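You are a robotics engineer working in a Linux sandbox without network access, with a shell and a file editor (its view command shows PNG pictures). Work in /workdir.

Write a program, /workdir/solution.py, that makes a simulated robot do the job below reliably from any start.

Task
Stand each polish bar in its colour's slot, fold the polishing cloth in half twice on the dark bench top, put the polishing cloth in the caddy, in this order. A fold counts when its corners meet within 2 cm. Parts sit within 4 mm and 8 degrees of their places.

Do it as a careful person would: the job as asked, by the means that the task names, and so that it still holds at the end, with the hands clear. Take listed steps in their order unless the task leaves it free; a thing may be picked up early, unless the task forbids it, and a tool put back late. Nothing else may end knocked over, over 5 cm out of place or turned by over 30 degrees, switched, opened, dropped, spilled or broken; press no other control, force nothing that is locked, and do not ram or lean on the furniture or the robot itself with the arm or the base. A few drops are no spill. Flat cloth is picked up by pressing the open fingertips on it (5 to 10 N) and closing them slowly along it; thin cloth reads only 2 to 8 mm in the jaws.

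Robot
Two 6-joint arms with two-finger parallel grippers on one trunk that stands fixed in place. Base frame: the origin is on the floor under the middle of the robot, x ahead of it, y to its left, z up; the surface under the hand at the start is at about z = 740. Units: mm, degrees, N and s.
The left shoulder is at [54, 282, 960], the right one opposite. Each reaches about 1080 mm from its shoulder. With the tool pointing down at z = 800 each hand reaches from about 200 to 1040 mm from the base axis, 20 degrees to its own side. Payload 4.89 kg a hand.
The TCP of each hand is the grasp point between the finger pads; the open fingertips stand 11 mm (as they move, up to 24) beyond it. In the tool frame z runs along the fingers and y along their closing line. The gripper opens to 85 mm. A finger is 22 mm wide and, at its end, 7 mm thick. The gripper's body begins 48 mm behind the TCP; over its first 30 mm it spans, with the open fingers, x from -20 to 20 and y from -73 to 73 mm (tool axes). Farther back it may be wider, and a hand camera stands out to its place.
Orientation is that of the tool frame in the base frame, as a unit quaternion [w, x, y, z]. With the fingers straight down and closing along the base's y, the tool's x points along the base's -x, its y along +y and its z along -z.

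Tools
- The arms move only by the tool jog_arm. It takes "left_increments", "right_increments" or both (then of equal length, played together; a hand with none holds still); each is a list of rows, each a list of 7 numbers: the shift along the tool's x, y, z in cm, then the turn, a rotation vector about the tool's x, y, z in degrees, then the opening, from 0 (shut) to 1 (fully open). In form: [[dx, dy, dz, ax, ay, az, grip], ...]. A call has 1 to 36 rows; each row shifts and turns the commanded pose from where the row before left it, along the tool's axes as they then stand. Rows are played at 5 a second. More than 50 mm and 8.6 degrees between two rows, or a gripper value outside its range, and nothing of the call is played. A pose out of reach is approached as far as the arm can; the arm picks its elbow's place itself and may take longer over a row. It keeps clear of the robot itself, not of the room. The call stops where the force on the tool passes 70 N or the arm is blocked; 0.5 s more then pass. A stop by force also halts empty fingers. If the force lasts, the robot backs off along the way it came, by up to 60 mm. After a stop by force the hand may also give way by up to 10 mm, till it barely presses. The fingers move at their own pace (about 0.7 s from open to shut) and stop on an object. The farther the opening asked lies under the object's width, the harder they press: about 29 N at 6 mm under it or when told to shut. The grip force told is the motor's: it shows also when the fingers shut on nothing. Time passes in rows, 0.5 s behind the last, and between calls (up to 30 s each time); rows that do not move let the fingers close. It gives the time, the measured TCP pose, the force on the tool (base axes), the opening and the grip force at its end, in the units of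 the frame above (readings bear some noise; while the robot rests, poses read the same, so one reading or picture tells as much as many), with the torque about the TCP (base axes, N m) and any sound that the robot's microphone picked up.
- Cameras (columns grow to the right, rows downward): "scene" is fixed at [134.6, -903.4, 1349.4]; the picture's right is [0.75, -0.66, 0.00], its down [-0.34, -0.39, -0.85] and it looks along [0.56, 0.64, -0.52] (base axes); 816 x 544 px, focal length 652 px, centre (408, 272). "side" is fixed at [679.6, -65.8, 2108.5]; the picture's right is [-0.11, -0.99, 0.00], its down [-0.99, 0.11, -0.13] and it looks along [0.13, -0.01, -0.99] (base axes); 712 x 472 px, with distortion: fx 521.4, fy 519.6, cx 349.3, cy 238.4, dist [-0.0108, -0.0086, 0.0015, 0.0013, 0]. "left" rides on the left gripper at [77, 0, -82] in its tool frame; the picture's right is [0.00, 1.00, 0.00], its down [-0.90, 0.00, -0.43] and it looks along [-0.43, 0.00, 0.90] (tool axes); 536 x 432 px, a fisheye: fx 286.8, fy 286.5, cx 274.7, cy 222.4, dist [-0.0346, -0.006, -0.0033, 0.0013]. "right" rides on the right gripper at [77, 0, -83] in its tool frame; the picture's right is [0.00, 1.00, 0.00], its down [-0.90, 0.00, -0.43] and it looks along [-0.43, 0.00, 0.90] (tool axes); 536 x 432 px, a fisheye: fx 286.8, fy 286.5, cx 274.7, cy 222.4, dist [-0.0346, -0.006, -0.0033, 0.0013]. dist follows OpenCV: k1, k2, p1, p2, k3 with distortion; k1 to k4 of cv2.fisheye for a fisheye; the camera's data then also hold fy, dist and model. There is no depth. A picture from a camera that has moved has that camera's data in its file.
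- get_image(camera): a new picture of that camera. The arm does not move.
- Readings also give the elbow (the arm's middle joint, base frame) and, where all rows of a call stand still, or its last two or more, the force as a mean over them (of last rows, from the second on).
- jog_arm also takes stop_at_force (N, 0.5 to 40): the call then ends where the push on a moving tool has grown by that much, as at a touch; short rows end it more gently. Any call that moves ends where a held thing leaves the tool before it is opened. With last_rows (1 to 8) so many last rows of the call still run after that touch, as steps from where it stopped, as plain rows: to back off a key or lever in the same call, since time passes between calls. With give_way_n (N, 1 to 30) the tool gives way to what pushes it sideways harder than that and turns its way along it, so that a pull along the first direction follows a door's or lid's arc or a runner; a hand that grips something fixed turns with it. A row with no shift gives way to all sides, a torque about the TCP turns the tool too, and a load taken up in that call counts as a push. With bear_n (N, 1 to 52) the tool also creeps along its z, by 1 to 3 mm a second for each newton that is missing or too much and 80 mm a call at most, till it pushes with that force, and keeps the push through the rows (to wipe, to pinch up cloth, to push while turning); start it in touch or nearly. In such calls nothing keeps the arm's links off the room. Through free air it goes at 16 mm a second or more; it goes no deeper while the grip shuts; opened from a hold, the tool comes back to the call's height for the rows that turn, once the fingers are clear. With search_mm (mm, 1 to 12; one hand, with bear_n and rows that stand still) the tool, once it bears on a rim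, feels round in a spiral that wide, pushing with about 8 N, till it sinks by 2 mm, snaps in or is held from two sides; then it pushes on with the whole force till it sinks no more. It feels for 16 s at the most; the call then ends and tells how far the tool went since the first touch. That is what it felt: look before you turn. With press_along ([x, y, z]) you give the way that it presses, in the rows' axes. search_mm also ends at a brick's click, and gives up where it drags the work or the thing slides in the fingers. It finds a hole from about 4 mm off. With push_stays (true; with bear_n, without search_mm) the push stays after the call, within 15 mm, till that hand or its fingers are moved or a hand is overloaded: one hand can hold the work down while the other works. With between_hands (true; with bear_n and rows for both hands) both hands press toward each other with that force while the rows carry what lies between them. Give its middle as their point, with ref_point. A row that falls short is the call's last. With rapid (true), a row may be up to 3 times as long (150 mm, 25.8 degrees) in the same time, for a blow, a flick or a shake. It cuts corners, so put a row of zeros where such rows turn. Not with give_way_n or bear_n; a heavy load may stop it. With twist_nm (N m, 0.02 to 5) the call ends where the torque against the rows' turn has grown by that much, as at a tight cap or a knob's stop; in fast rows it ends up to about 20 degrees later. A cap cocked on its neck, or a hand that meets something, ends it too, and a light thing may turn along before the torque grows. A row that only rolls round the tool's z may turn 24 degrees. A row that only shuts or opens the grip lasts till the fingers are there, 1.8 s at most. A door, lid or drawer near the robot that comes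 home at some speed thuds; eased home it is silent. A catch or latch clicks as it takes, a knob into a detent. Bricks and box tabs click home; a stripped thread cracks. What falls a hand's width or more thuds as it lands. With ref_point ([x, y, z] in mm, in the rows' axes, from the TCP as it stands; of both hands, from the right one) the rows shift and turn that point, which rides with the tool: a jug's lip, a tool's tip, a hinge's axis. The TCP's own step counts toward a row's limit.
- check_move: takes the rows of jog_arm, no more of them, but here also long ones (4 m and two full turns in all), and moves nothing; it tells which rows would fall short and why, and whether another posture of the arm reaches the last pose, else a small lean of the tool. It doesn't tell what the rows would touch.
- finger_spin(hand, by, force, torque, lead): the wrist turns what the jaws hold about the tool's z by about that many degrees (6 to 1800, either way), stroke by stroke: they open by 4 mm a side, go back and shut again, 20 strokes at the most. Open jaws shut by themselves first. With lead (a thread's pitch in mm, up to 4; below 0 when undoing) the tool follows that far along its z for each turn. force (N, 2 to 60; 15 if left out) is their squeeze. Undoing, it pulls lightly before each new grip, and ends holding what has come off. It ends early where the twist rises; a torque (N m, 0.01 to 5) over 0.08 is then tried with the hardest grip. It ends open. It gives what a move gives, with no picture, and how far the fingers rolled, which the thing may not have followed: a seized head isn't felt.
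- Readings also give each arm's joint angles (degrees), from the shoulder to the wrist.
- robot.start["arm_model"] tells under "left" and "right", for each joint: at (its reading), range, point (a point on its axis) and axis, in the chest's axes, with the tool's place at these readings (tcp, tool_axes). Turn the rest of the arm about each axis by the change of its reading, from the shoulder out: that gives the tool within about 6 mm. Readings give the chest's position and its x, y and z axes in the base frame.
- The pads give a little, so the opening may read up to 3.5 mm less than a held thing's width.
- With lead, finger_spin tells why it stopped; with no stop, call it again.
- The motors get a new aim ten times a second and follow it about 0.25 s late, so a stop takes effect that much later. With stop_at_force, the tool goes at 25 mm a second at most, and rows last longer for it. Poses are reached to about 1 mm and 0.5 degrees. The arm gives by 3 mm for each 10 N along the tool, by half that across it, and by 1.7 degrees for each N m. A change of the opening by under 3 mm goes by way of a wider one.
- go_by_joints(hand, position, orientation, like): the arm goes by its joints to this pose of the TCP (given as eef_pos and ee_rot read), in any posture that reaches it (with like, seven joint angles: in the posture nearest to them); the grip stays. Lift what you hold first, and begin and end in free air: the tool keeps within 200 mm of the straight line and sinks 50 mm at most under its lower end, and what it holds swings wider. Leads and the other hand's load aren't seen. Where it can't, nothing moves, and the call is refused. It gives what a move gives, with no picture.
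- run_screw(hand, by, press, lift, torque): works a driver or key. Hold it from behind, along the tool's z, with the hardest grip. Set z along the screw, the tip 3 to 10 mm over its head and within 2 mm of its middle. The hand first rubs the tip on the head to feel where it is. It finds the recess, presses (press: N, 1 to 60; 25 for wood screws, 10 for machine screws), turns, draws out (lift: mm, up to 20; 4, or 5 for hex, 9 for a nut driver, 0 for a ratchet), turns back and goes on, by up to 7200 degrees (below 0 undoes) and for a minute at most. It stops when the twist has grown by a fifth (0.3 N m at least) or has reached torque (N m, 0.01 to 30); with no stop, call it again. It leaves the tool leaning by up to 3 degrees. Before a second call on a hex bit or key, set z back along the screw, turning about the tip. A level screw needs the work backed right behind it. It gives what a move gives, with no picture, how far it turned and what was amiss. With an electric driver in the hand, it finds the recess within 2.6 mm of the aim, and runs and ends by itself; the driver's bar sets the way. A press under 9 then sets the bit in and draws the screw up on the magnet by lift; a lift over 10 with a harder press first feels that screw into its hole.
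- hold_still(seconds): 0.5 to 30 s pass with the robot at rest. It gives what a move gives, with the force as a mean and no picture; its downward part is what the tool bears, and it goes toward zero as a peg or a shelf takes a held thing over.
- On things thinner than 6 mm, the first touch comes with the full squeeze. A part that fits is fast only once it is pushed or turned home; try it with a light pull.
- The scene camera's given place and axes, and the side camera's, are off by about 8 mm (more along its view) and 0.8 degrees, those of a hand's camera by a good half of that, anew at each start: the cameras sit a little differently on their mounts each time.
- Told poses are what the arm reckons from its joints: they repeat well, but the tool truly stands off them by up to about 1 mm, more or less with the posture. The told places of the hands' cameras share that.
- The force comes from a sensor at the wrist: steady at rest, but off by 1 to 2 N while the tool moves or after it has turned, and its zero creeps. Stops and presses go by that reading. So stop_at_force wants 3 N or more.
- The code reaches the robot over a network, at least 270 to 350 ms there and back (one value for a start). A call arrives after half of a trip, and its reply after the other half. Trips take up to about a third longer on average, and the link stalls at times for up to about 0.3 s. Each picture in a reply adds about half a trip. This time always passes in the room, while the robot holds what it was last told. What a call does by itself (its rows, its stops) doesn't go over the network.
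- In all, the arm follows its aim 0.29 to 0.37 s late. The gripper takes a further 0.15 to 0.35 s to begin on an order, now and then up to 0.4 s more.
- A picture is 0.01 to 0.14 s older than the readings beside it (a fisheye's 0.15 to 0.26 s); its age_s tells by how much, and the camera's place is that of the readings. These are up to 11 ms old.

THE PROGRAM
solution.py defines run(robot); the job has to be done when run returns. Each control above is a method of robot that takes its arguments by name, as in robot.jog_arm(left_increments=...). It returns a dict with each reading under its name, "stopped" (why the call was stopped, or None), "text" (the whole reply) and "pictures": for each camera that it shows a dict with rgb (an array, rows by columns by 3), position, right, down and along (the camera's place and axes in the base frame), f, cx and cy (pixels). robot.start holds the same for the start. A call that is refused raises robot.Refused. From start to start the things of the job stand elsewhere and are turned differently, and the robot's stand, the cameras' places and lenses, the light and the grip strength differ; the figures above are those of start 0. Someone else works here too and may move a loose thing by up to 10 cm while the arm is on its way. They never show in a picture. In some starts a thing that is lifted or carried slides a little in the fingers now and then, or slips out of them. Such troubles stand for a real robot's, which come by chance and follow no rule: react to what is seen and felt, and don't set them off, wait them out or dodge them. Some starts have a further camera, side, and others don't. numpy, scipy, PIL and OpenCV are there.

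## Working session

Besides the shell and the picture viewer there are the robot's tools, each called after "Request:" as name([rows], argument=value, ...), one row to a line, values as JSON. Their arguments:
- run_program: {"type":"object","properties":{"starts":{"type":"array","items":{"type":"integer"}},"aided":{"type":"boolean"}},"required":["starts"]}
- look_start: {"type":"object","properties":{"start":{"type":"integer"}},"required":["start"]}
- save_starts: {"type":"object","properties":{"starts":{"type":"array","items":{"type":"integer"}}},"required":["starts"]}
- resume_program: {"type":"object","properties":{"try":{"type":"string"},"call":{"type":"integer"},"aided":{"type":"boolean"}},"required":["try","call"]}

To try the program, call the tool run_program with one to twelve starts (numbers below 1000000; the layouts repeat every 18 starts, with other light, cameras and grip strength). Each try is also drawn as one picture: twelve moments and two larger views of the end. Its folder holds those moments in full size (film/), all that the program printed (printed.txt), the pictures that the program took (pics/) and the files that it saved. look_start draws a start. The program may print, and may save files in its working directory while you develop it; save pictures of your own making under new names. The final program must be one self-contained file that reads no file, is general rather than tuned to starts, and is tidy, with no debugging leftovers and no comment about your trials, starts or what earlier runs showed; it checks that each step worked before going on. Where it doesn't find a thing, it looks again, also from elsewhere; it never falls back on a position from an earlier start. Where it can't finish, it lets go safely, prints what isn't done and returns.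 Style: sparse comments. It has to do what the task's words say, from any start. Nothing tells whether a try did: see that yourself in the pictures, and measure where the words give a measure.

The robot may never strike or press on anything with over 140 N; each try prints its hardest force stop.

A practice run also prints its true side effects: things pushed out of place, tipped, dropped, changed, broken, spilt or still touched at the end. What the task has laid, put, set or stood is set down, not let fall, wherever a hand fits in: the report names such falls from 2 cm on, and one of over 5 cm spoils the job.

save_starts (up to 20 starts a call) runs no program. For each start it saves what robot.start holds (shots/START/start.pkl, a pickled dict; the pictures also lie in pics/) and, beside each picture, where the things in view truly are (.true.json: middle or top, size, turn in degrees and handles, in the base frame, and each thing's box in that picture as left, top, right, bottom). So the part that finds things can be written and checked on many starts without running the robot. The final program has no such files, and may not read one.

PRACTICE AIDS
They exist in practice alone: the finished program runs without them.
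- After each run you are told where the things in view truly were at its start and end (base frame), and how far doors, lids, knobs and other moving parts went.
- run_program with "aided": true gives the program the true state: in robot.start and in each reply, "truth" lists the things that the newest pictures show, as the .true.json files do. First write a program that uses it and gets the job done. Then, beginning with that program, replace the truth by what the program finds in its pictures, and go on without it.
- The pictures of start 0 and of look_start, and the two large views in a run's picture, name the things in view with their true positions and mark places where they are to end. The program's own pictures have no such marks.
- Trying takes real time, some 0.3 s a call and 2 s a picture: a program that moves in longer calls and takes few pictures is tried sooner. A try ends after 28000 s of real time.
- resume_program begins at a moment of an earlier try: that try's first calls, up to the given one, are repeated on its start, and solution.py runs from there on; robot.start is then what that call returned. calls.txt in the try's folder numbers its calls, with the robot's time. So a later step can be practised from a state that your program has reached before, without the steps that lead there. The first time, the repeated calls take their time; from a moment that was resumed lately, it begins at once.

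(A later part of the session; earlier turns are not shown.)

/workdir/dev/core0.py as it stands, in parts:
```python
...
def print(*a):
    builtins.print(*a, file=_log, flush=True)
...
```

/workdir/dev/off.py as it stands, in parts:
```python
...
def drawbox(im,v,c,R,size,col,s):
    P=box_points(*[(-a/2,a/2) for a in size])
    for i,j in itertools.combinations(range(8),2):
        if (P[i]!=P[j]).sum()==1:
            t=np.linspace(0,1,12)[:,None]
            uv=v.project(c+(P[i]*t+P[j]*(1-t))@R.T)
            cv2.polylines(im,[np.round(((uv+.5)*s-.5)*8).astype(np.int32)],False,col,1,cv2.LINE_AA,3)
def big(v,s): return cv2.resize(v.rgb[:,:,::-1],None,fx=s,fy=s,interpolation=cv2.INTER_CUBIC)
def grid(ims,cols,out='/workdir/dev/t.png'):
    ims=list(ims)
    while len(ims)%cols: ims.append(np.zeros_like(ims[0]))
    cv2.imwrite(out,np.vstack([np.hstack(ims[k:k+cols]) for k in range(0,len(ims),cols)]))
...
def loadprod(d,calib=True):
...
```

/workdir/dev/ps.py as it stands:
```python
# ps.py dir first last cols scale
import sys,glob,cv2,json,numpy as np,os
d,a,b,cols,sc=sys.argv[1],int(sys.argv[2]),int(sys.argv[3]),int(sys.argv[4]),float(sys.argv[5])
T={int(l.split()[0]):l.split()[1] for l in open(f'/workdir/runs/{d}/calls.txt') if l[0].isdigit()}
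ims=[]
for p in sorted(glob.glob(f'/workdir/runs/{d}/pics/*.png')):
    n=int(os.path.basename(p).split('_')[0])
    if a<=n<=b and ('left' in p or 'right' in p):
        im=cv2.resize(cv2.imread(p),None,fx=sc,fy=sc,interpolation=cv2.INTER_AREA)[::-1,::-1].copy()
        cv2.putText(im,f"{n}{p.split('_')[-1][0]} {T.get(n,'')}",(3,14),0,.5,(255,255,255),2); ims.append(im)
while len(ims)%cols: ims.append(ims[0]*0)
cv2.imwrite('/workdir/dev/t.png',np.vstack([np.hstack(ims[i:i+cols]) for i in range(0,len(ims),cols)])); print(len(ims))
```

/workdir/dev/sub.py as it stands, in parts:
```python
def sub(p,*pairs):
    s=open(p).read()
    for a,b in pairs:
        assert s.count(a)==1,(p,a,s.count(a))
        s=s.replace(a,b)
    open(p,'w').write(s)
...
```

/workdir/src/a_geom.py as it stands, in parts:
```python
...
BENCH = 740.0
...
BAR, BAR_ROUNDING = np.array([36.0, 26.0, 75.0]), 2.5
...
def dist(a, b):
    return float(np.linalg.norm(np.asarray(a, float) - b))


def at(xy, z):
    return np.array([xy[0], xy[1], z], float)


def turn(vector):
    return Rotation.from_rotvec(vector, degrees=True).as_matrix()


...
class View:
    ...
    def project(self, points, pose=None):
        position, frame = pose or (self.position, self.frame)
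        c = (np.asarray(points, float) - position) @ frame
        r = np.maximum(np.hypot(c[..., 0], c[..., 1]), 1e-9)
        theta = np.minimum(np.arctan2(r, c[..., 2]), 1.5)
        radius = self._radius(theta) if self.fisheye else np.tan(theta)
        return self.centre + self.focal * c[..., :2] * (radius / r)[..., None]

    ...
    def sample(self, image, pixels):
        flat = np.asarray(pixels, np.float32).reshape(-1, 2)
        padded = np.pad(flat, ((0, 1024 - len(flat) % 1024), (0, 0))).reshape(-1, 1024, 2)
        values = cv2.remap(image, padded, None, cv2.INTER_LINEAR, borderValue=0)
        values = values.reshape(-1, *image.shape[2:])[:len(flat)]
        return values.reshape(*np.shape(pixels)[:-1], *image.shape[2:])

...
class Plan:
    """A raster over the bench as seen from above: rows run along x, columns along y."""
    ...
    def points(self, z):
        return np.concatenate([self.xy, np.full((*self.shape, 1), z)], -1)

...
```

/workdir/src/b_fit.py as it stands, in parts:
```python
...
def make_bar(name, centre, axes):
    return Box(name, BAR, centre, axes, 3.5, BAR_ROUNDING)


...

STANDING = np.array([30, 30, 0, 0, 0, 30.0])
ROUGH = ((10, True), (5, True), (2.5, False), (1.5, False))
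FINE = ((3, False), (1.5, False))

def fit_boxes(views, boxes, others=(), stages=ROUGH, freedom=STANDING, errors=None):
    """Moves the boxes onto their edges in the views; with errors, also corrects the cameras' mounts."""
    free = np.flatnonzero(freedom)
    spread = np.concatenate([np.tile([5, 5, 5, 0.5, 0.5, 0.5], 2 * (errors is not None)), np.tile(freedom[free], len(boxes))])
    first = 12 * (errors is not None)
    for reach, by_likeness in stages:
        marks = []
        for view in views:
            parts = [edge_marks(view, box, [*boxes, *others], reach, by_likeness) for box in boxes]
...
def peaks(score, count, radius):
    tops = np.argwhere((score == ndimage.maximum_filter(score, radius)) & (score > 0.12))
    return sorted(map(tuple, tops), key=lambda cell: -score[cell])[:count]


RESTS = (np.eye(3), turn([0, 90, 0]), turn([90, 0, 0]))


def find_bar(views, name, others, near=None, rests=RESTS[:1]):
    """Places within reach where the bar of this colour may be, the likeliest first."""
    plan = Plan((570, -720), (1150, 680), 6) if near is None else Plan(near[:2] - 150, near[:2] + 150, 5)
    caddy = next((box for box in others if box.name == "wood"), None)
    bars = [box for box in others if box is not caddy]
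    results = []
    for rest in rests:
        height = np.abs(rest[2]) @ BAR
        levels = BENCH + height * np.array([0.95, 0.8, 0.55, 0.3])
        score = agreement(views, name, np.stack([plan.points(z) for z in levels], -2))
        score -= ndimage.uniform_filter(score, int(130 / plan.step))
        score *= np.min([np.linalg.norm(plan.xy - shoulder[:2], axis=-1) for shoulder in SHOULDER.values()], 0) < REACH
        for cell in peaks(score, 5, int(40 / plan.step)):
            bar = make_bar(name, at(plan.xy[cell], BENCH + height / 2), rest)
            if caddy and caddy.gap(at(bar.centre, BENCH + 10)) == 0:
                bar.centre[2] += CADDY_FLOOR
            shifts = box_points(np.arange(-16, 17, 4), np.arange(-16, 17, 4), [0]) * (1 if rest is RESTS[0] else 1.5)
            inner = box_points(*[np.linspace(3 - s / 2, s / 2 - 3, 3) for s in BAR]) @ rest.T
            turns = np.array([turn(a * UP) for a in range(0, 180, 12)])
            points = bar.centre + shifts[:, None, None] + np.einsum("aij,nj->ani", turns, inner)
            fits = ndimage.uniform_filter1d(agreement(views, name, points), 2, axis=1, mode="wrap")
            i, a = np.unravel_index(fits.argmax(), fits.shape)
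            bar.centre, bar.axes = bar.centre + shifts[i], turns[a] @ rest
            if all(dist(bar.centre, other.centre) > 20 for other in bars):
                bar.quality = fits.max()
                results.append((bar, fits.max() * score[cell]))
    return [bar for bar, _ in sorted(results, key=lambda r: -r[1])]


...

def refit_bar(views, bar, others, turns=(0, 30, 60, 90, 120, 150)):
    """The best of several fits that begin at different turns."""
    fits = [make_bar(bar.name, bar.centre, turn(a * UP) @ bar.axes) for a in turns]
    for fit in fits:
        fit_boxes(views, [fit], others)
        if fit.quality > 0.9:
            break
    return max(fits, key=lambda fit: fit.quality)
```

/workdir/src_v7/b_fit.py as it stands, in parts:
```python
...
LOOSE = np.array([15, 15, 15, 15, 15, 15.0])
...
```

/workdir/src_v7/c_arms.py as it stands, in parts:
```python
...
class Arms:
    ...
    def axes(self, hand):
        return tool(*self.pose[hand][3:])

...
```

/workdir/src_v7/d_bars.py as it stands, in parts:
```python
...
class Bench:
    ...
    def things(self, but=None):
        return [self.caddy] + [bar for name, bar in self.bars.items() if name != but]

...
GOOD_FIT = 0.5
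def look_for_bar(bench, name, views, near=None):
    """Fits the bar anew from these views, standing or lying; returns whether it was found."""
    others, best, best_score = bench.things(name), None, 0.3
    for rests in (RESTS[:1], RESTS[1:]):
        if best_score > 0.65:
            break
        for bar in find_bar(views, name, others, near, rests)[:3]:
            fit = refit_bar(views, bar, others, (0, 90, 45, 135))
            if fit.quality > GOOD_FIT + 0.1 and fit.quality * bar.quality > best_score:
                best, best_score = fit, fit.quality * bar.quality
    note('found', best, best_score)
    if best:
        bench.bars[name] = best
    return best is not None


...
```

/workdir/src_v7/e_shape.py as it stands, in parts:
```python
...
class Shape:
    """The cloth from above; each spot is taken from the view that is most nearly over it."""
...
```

View /workdir/dev/t.png

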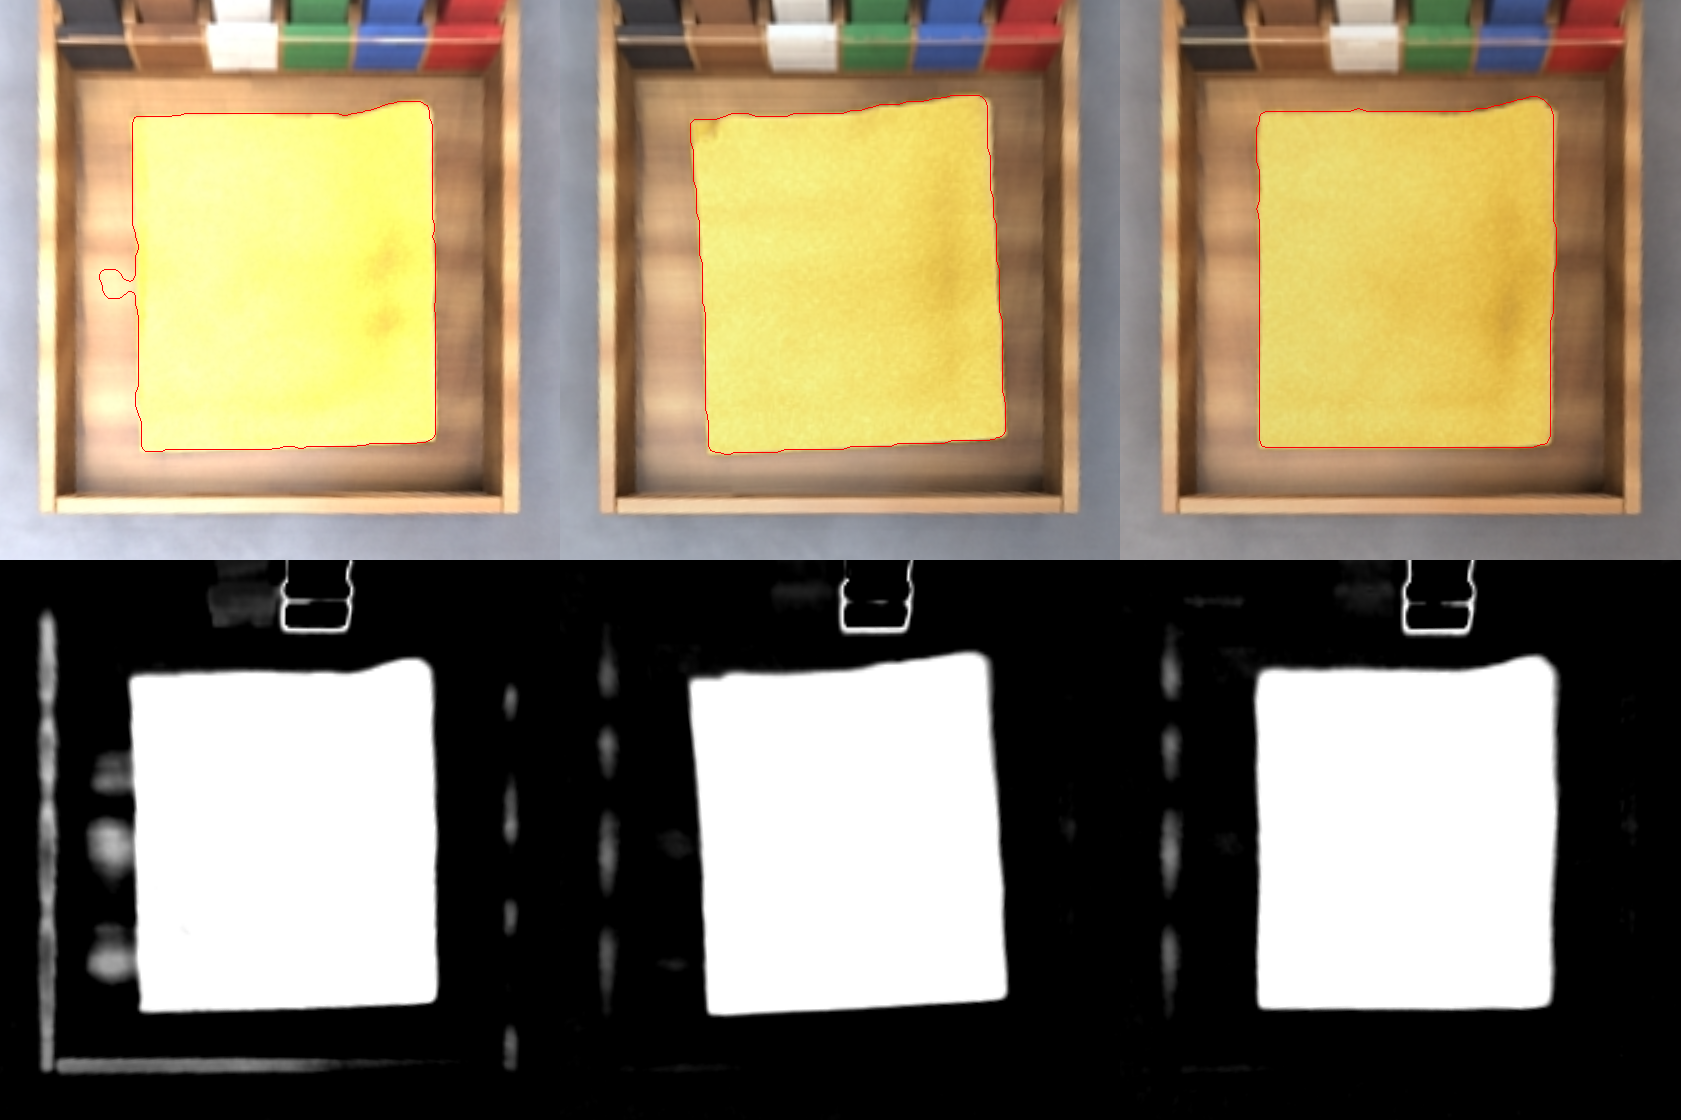

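```bash
cd /workdir; python3 dev/ps.py 029_start2016 381 500 6 0.55; cp dev/t.png dev/t2.png; python3 dev/ps.py 029_start2019 23 130 8 0.42; ls runs/029_start2019/pics | grep png | tr '\n' ' ' | sed 's/.png//g; s/_left/l/g; s/_right/r/g'
```

```text
24
40
000l 000r 000_scene 000_side 002l 003r 006l 007r 009l 010r 014l 015r 018l 019r 021l 022r 025r 034r 036r 039r 047r 056r 065r 068r 070l 071r 074l 075r 077l 078r 081l 082r 084l 085r 088l 089r 091l 093r 095l 096r 099l 100r 102l 103r 106l 107r 109l 110r 113r 120r 124r 131r 133r 140r 147r 149r 156r 161r 168r 170r 177r 183r 186r 192r 199r 201r 203l 204r 206l 207r 210l 211r 213l 214r 216l 217r 220l 221r 223l 224r 226l 227r 229l 230r 233l 234r 236l 237r 239l 240r 242r 244l 245r 248l 249r 251l 252r 254l 255r 257l 258r 260l 261r 264l 265r 267l 268r 270l 271r 273l 274r 276l 277r 280l 281r 283r 
```

View /workdir/dev/t2.png

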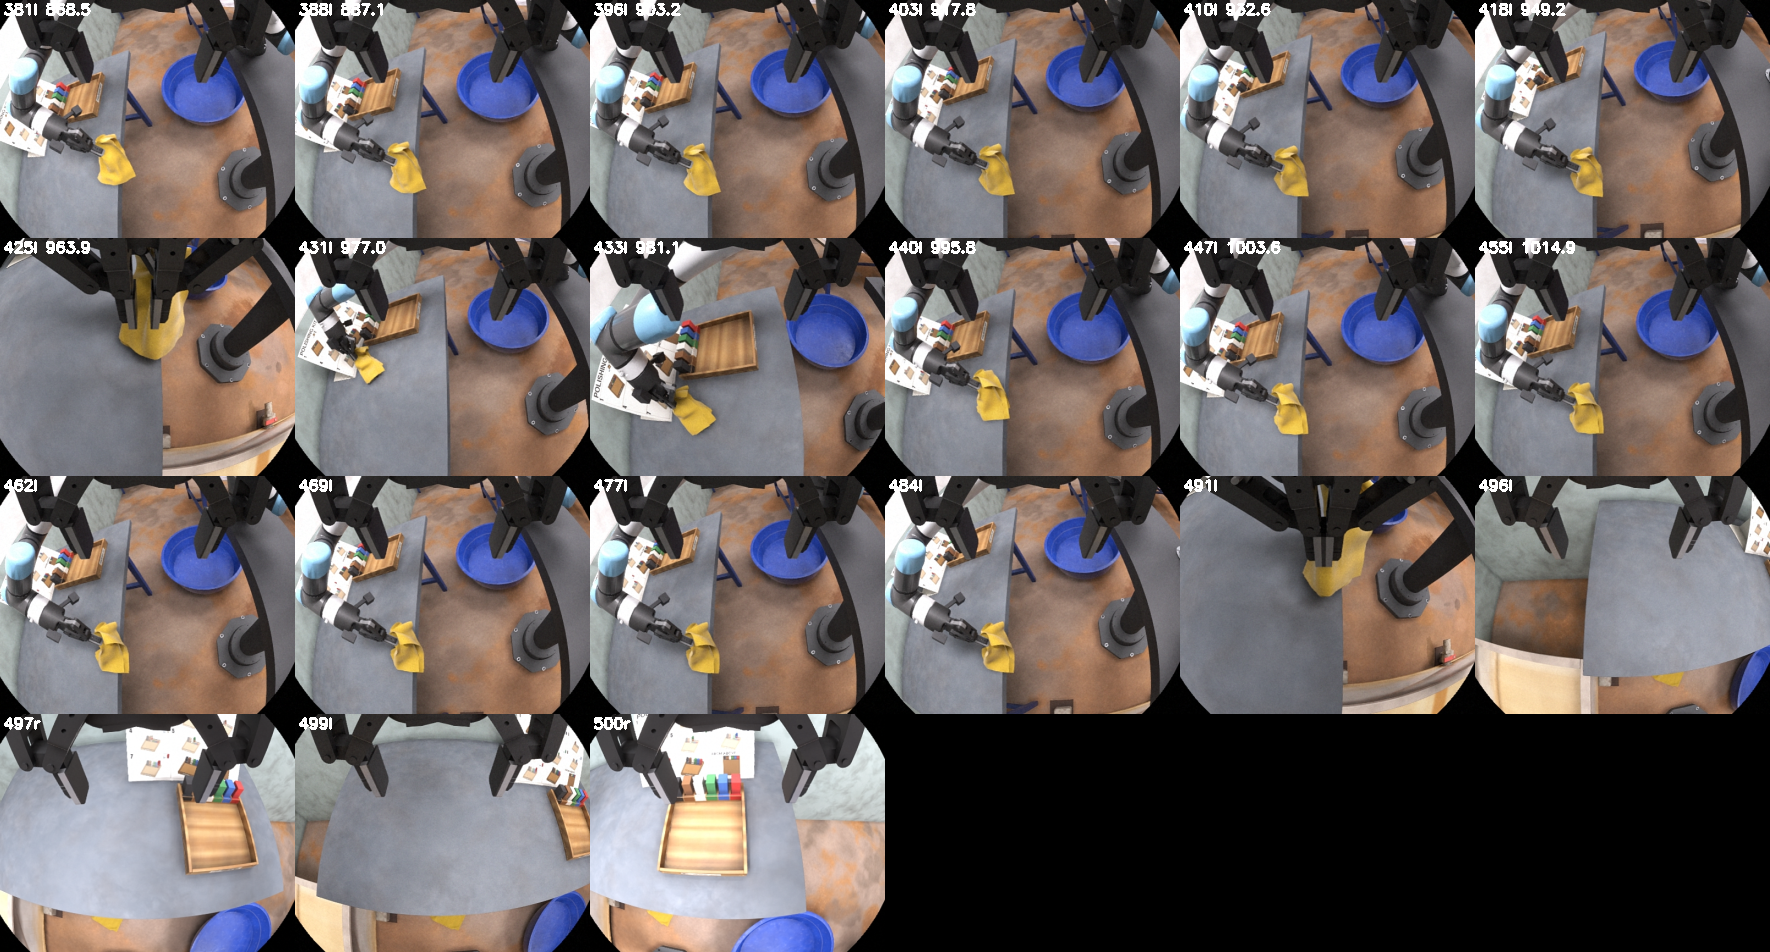

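View /workdir/dev/t.png

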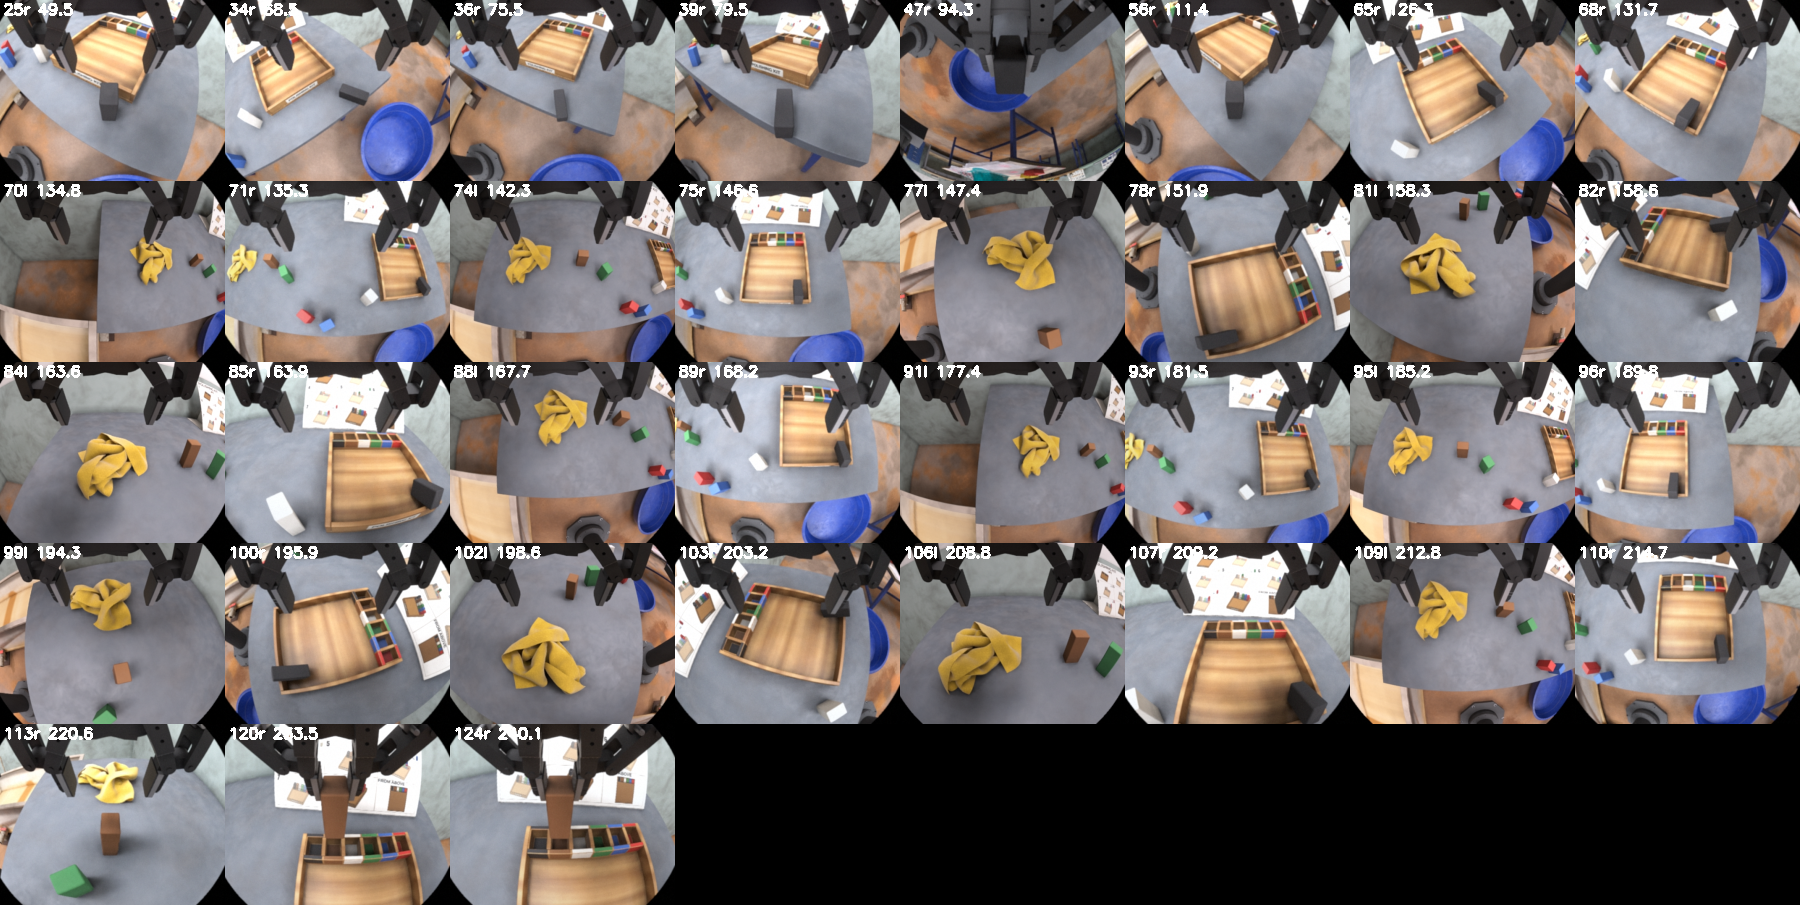

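```bash
cd /workdir; python3 - <<'P'
import glob,re,ast,numpy as np
rows=[];picks=0
for d in sorted(glob.glob('runs/02[0-8]_start*')):
    try: L=open(d+'/log.txt').read().split('\n')
    except: continue
    pick=None;k=0
    for i,l in enumerate(L):
        if 'BARS DONE' in l: break
        m=re.match(r'\[(\d+)\] t=(\d+)/\d+ (\w) n=(\d+) p=(\[.*?\]) F=.* w=(\S+) gf=(\S+)',l)
        if not m: continue
        p=np.array(ast.literal_eval(m[5])); w=float(m[6])
        if m[4]=='1' and 20<w<37 and float(m[7])>10: pick=(p,int(m[1]),int(m[2]),m[3]); picks+=1
        if 'left the tool' in l and pick and m[3]==pick[3] and int(m[1])-pick[1]<9:
            print(d[5:],m[1],'call+',int(m[1])-pick[1],'dt',int(m[2])-pick[2],'from',pick[0].round(),'d',(p-pick[0]).round()); pick=None
print(picks)
P
cat > dev/t32.py <<'P'
exec(open('/workdir/dev/off.py').read())
for s in range(2016,2024):
    V,b=loadprod(f'029_start{s}')
    for n,v in V.items():
        if n>200 and dist(v.tcp[:2],b.caddy.centre[:2]+(-25,0))<25:
            tray=b.tray(); plan=Plan(tray[:2]-130,tray[:2]+130,1.5); px=v.project(plan.points(tray[2]+8))
            red,blue,light=np.moveaxis(v.sample(v.tones,px),-1,0); y=-blue-np.maximum(1.5*red,-3*red)
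            m=ndimage.binary_opening(y>.33,iterations=4); ins=np.abs(plan.xy-tray[:2]).max(-1)<112
            out=~ndimage.binary_dilation(m,iterations=3)&ins; mi=ndimage.binary_erosion(m,iterations=2)
            print(s,n,'cloth',np.percentile(y[mi],[1,50,99]).round(2) if mi.any() else '','wood',np.percentile(y[out],[50,99,100]).round(2),'clip',(v.sample(v.rgb,px)[out][:,0]>252).mean().round(2))
P
python3 dev/t32.py
```

```text
021_start12 56 call+ 2 dt 7 from [750. 216. 821.] d [ 202. -483.   88.]
021_start12 81 call+ 2 dt 6 from [ 644. -235.  823.] d [307. -67.  88.]
021_start12 92 call+ 2 dt 2 from [ 890. -287.  830.] d [ 2. -1. 62.]
021_start12 130 call+ 2 dt 3 from [715. 336. 821.] d [ 0. -0. 60.]
021_start12 141 call+ 2 dt 5 from [713. 336. 821.] d [  86. -257.  117.]
021_start15 97 call+ 1 dt 2 from [851.  -5. 822.] d [ 1.  0. 60.]
021_start15 109 call+ 2 dt 3 from [851.  -4. 823.] d [-0.  0. 60.]
021_start15 119 call+ 1 dt 2 from [846. -11. 822.] d [ 0. -0. 61.]
021_start15 151 call+ 4 dt 7 from [882. 444. 823.] d [-132. -134.   46.]
021_start16 80 call+ 2 dt 4 from [692. 257. 822.] d [  66. -153.  113.]
021_start16 91 call+ 2 dt 3 from [709. 224. 824.] d [ 0.  0. 59.]
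021_start7 43 call+ 2 dt 2 from [850. 310. 822.] d [ 0. -2. 60.]
021_start7 130 call+ 2 dt 5 from [ 729. -138.  823.] d [ 190. -236.  115.]
021_start8 39 call+ 2 dt 2 from [898. -14. 822.] d [ 2.  0. 60.]
021_start9 67 call+ 2 dt 4 from [711.  52. 822.] d [ 100. -151.  114.]
025_start1005 52 call+ 2 dt 4 from [747. 247. 822.] d [ 46. -94. 112.]
025_start1005 149 call+ 2 dt 5 from [746. 305. 821.] d [  91. -279.  115.]
025_start1005 173 call+ 2 dt 3 from [751. 210. 822.] d [-1.  1. 60.]
025_start1009 103 call+ 2 dt 5 from [662.  34. 824.] d [ 104. -198.  111.]
025_start1009 114 call+ 2 dt 3 from [707. -52. 823.] d [-0.  0. 60.]
025_start1009 125 call+ 2 dt 5 from [706. -52. 823.] d [ 182. -344.  111.]
025_start1011 24 call+ 1 dt 2 from [ 668. -502.  823.] d [ 0.  0. 59.]
025_start1011 69 call+ 3 dt 6 from [ 714. -255.  823.] d [ 236. -147.   88.]
025_start1011 110 call+ 2 dt 5 from [ 750. -203.  823.] d [ 130. -128.  114.]
028_start1014 25 call+ 2 dt 5 from [646.  55. 823.] d [ 146. -139.  113.]
028_start1014 54 call+ 2 dt 7 from [686.  69. 768.] d [  8. -10. 172.]
028_start1014 110 call+ 2 dt 3 from [752. 462. 824.] d [-1.  1. 60.]
028_start1016 85 call+ 2 dt 6 from [ 660. -570.  822.] d [ 11. 324. 111.]
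028_start1017 25 call+ 2 dt 5 from [ 691. -467.  823.] d [233. 142. 113.]
028_start1017 81 call+ 2 dt 5 from [ 703. -227.  822.] d [ 88. -38. 117.]
028_start1018 43 call+ 2 dt 6 from [745.  42. 822.] d [ 248. -358.  110.]
028_start1018 135 call+ 2 dt 5 from [734. 138. 823.] d [ 132. -304.  111.]
210
2016 327 cloth  wood [-0.    0.27  0.45] clip 0.57
2016 362 cloth [0.39 0.55 0.84] wood [-0.07  0.23  0.55] clip 0.15
2017 341 cloth  wood [-0.03  0.14  0.51] clip 0.0
2017 367 cloth [0.5  0.56 0.65] wood [-0.07  0.07  0.55] clip 0.0
2018 396 cloth  wood [-0.03  0.11  0.56] clip 0.0
2018 430 cloth [0.55 0.59 0.7 ] wood [-0.07  0.1   0.54] clip 0.0
2019 201 cloth  wood [-0.04  0.11  0.52] clip 0.02
2019 242 cloth  wood [-0.04  0.14  0.51] clip 0.1
2019 283 cloth  wood [-0.04  0.11  0.52] clip 0.0
2020 316 cloth  wood [-0.03  0.15  0.47] clip 0.0
2020 342 cloth [0.48 0.55 0.64] wood [-0.07  0.08  0.53] clip 0.0
2021 221 cloth  wood [-0.04  0.1   0.55] clip 0.0
2021 503 cloth  wood [-0.04  0.1   0.49] clip 0.0
2021 529 cloth [0.54 0.58 0.66] wood [-0.07  0.07  0.48] clip 0.0
2022 332 cloth  wood [-0.04  0.11  0.55] clip 0.0
2022 357 cloth [0.53 0.58 0.67] wood [-0.07  0.07  0.53] clip 0.0
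2023 377 cloth  wood [-0.03  0.12  0.54] clip 0.06
2023 403 cloth [0.55 0.59 0.66] wood [-0.07  0.07  0.55] clip 0.0
```

```bash
cd /workdir; python3 dev/ps.py 029_start2021 222 530 10 0.34
```

```text
60
```

View /workdir/dev/t.png

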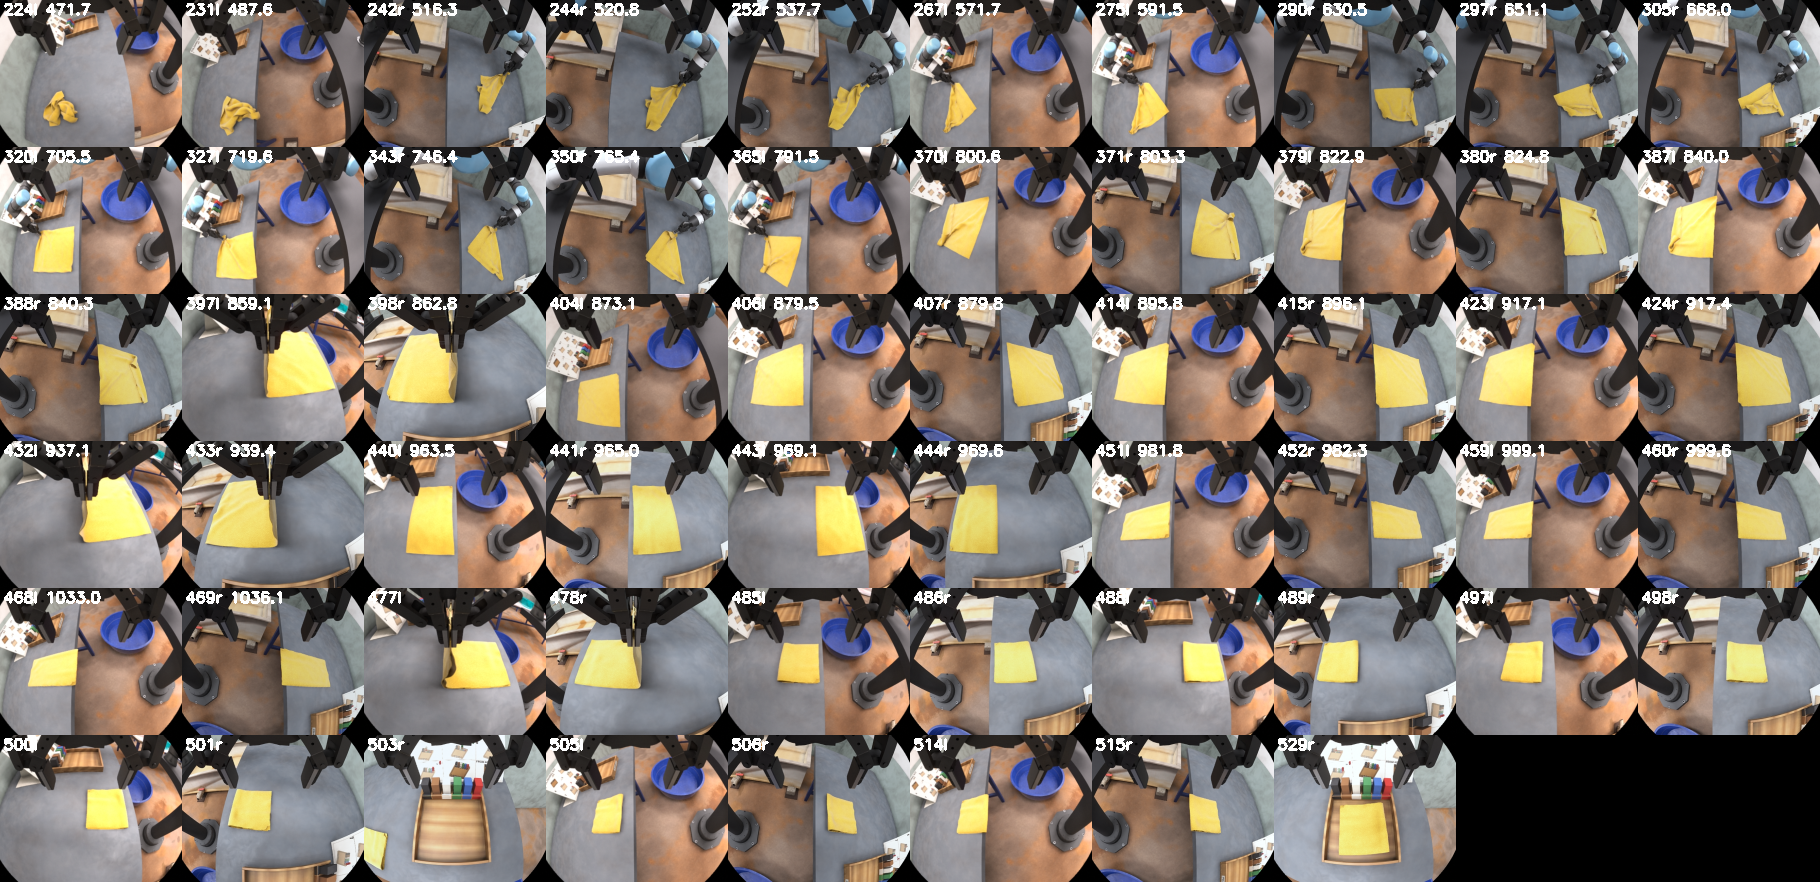

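```bash
cd /workdir; cat > dev/t33.py <<'P'
exec(open('/workdir/dev/off.py').read())
V,b=loadprod(sys.argv[1]); ims=[]
for n in map(int,sys.argv[2:]):
    v=V[n]; v.clear[:]=1
    sh=Shape([v],Plan((b.edge-60,-400),(b.edge+420,600),3)); c=sh.centre
    plan=Plan(c-190,c+190,0.85); im=v.sample(v.rgb,v.project(plan.points(742)))[::-1,::-1,::-1].copy()
    im=np.clip((im.astype(float)-60)*1.3,0,255).astype(np.uint8)
    cv2.putText(im,str(n),(3,16),0,.6,(255,255,255),2); ims.append(im)
grid(ims,4)
P
python3 dev/t33.py 029_start2021 387 404 406 423 440 443 451 468 485 488 500 501
```

```text
(no output)
```

View /workdir/dev/t.png

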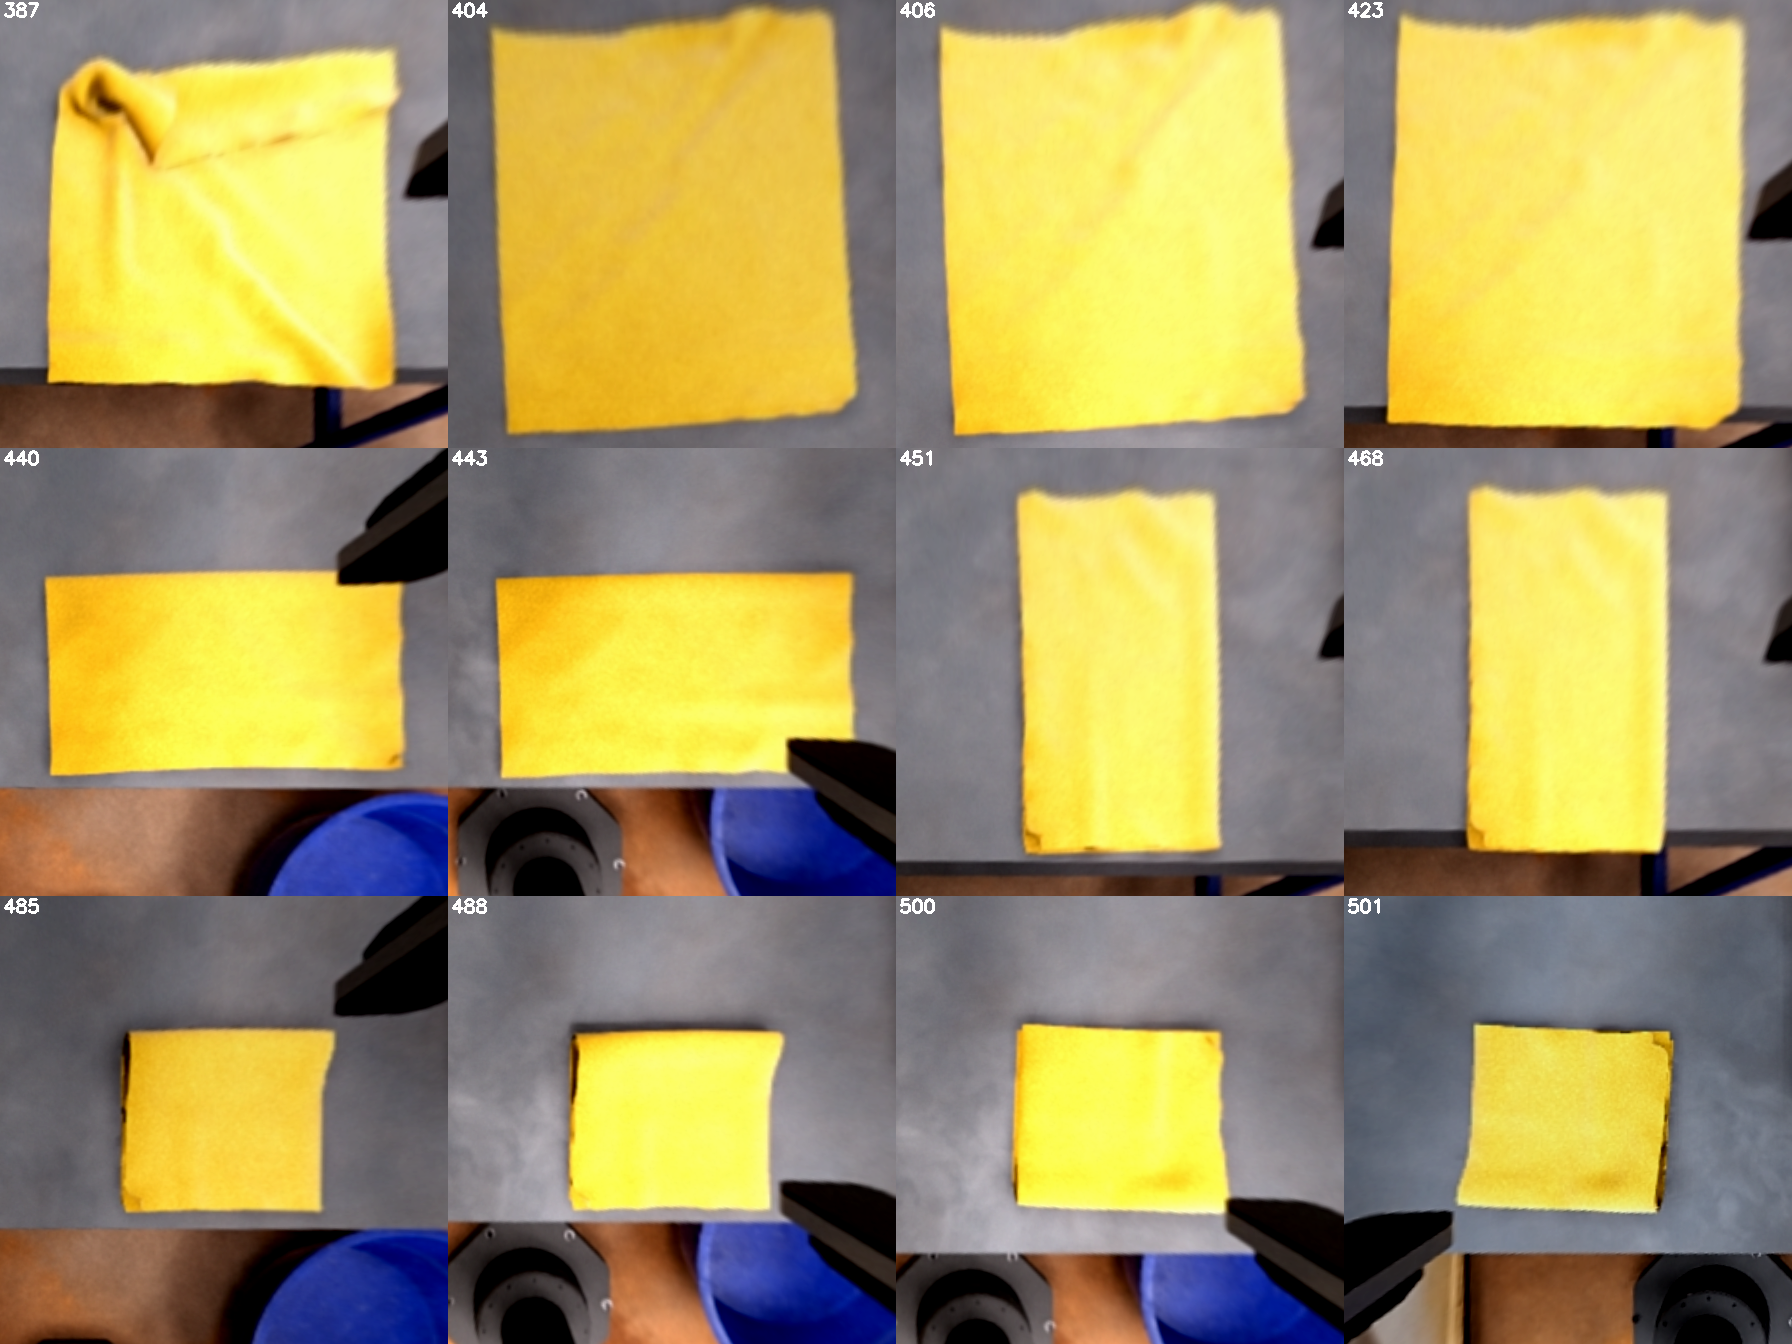

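```bash
cd /workdir; python3 - <<'P'
import glob,re,ast,numpy as np
R={'front':[], 'ends':[]}
for d in sorted(glob.glob('runs/02[1-8]_start*')):
    try: L=open(d+'/log.txt').read().split('\n')
    except: continue
    first=True
    for l in L:
        if '# OPEN' in l: first=True
        m=re.match(r'\s*# (front|ends) (\[\[.*?\]\]) (\[.*?\]) .*?(\[\[.*\]\])',l)
        if not m: continue
        c,f,T=(np.array(ast.literal_eval(m[k])) for k in (2,3,4))
        if np.linalg.norm(c[0]-c[1])<250 or T.any()==0: continue
        for a,b in zip(c,f): R[m[1]].append((b,np.linalg.norm(T[:,:2]-a,axis=1).min(),first,d[5:]))
        first=False
for k,r in R.items():
    print(k,len(r))
    for fl in ((True,False) if k=='front' else (False,)):
        q=[x for x in r if x[2]==fl]; print(' first' if fl else ' later',len(q),' '.join(f'{a:.0f}/{b:.0f}' for a,b,_,_ in sorted(q) if a>4.5 or b>6))
P
grep -n "" runs/029_start2021/calls.txt | sed -n '345,372p' | cut -d: -f2 | tr '\n' ';'
```

```text
front 234
 first 68 0/11 0/11 0/13 1/11 1/11 1/11 1/11 2/11 2/9 4/9 5/1 5/1 5/2 5/1 6/3 6/3 7/1 7/3 7/2 7/4 8/5 8/6 9/2 17/10
 later 166 0/9 0/9 0/9 0/10 1/9 1/10 1/9 1/9 1/9 1/10 1/10 1/10 1/9 1/10 1/10 1/11 1/10 1/11 1/8 1/10 1/11 1/10 1/10 1/9 1/10 1/10 1/11 1/10 1/10 2/10 2/6 2/9 2/9 2/10 2/10 2/10 2/10 3/8 4/6 5/3 5/4 5/4 5/4 5/3 5/3 6/2 6/4 6/4 6/3 6/3 6/3 6/3 7/8 7/4 7/7 8/5 9/2 17/8 21/13
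ends 50
 later 50 3/7 5/4 5/5 5/4 5/4 5/3 5/6 6/4 6/6 6/7 6/10 6/7 7/4 7/6 7/6 7/6 7/3 8/2 10/12 10/11
345 756.8 s jog_arm;346 758.7 s jog_arm;347 759.0 s get_image;348 759.5 s get_image;349 763.1 s jog_arm;350 765.4 s jog_arm;351 767.2 s jog_arm;352 768.9 s jog_arm;353 773.3 s jog_arm;354 773.6 s get_image;355 777.1 s jog_arm;356 777.5 s get_image;357 777.9 s get_image;358 780.8 s jog_arm;359 782.4 s jog_arm;360 784.1 s jog_arm;361 786.2 s jog_arm;362 787.8 s jog_arm;363 790.7 s jog_arm;364 791.0 s get_image;365 791.5 s get_image;366 794.3 s jog_arm;367 795.9 s jog_arm;368 797.7 s jog_arm;369 799.0 s jog_arm;370 800.6 s jog_arm;371 803.3 s jog_arm;372 803.6 s get_image;
```

```bash
cd /workdir; python3 - <<'P'
exec(open('dev/sub.py').read())
sub('src/b_fit.py',
("STANDING = np.array([30, 30, 0, 0, 0, 30.0])\n","RESTING, LOOSE = np.array([30, 30, 0, 0, 0, 30.0]), np.full(6, 15.0)\n"),
("freedom=STANDING","freedom=RESTING"),
('''RESTS = (np.eye(3), turn([0, 90, 0]), turn([90, 0, 0]))


def find_bar(views, name, others, near=None, rests=RESTS[:1]):
''','''STANDING = [(np.eye(3), 0)]  # the bar's axes and how high its lowest corner is off the floor
LYING = [(turn(90 * axis), 0) for axis in np.eye(3)[:2]]
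ASKEW = [(turn(angle * axis), lift) for axis in np.eye(3)[:2]
         for angle, lift in ((90, 14), (90, 28), (65, 0), (-65, 0), (70, 16), (-70, 16), (40, 0), (-40, 0), (12, 14), (-12, 14))]


def find_bar(views, name, others, near=None, rests=STANDING):
'''),
('''    for rest in rests:
        height = np.abs(rest[2]) @ BAR
        levels = BENCH + height * np.array([0.95, 0.8, 0.55, 0.3])
''','''    for rest, lift in rests:
        height = np.abs(rest[2]) @ BAR
        levels = BENCH + lift + height * np.array([0.95, 0.8, 0.55, 0.3])
'''),
('''        for cell in peaks(score, 5, int(40 / plan.step)):
            bar = make_bar(name, at(plan.xy[cell], BENCH + height / 2), rest)
''','''        for cell in peaks(score, 2 if rests is ASKEW else 5, int(40 / plan.step)):
            bar = make_bar(name, at(plan.xy[cell], BENCH + lift + height / 2), rest)
'''),
("(1 if rest is RESTS[0] else 1.5)","(1 if rests is STANDING else 1.5)"),
('''def refit_bar(views, bar, others, turns=(0, 30, 60, 90, 120, 150)):''','''def refit_bar(views, bar, others, turns, freedom=RESTING):'''),
('''        fit_boxes(views, [fit], others)
        if fit.quality > 0.9:''','''        fit_boxes(views, [fit], others, freedom=freedom)
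        if fit.quality > 0.9:'''),
)
sub('src/d_bars.py',
('''    """Fits the bar anew from these views, standing or lying; returns whether it was found."""
    others, best, best_score = bench.things(name), None, 0.3
    for rests in (RESTS[:1], RESTS[1:]):
        if best_score > 0.65:
            break
        for bar in find_bar(views, name, others, near, rests)[:3]:
            fit = refit_bar(views, bar, others, (0, 90, 45, 135))
            if fit.quality > GOOD_FIT + 0.1 and fit.quality * bar.quality > best_score:
                best, best_score = fit, fit.quality * bar.quality
''','''    """Fits the bar anew from these views, standing, lying or propped on something; returns whether it was found."""
    others, best, best_score = bench.things(name), None, 0.3
    for rests, count, turns, freedom, weight in ((STANDING, 3, (0, 90, 45, 135), RESTING, 1),
                                                 (LYING, 3, (0, 90, 45, 135), RESTING, 1), (ASKEW, 10, (0,), LOOSE, 0.85)):
        if best_score > 0.65:
            break
        for bar in find_bar(views, name, others, near, rests)[:count]:
            fit = refit_bar(views, bar, others, turns, freedom)
            score = weight * fit.quality * bar.quality
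            if fit.quality > (GOOD_FIT + 0.1) / weight and score > best_score:
                best, best_score = fit, score
'''))
P
cat > dev/t34.py <<'P'
exec(open('/workdir/dev/off.py').read())
V,b=loadprod('029_start2019')
def note(*a):
    if a[0]=='found': print('   ',a[1] and (a[1].centre.round(1),a[1].axes[2].round(2),round(a[1].quality,2)),round(a[2],2))
ims=[]
for ns,near in (([65,68],np.array([720,-490,780.])),([n for n in V if 70<=n<=89],None),([34,36],np.array([670,-500,780.]))):
    vs=[V[n] for n in ns]; t=time.time(); b.bars.pop('black',None)
    print(look_for_bar(b,'black',vs,near),time.time()-t)
    if 'black' in b.bars:
        for v in (vs[0],vs[-1]) if near is not None else (V[78],V[85]):
            x=b.bars['black']; im=big(v,2); drawbox(im,v,x.centre,x.axes,BAR,(0,255,0),2); c=v.project(x.centre)*2
            ims.append(cv2.getRectSubPix(im,(300,300),tuple(c.tolist())))
grid(ims,6)
P
python3 dev/t34.py
```

```text
    (array([ 738.9, -489.6,  782.5]), array([ 0.85, -0.01,  0.52]), 0.93) 0.64
True 1.2395899295806885
    (array([ 739.1, -489.8,  782.4]), array([ 0.86, -0.03,  0.52]), 0.88) 0.63
True 6.900629043579102
    (array([ 617. , -524.8,  758. ]), array([-1.,  0.,  0.]), 0.96) 0.66
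True 0.5494663715362549
```

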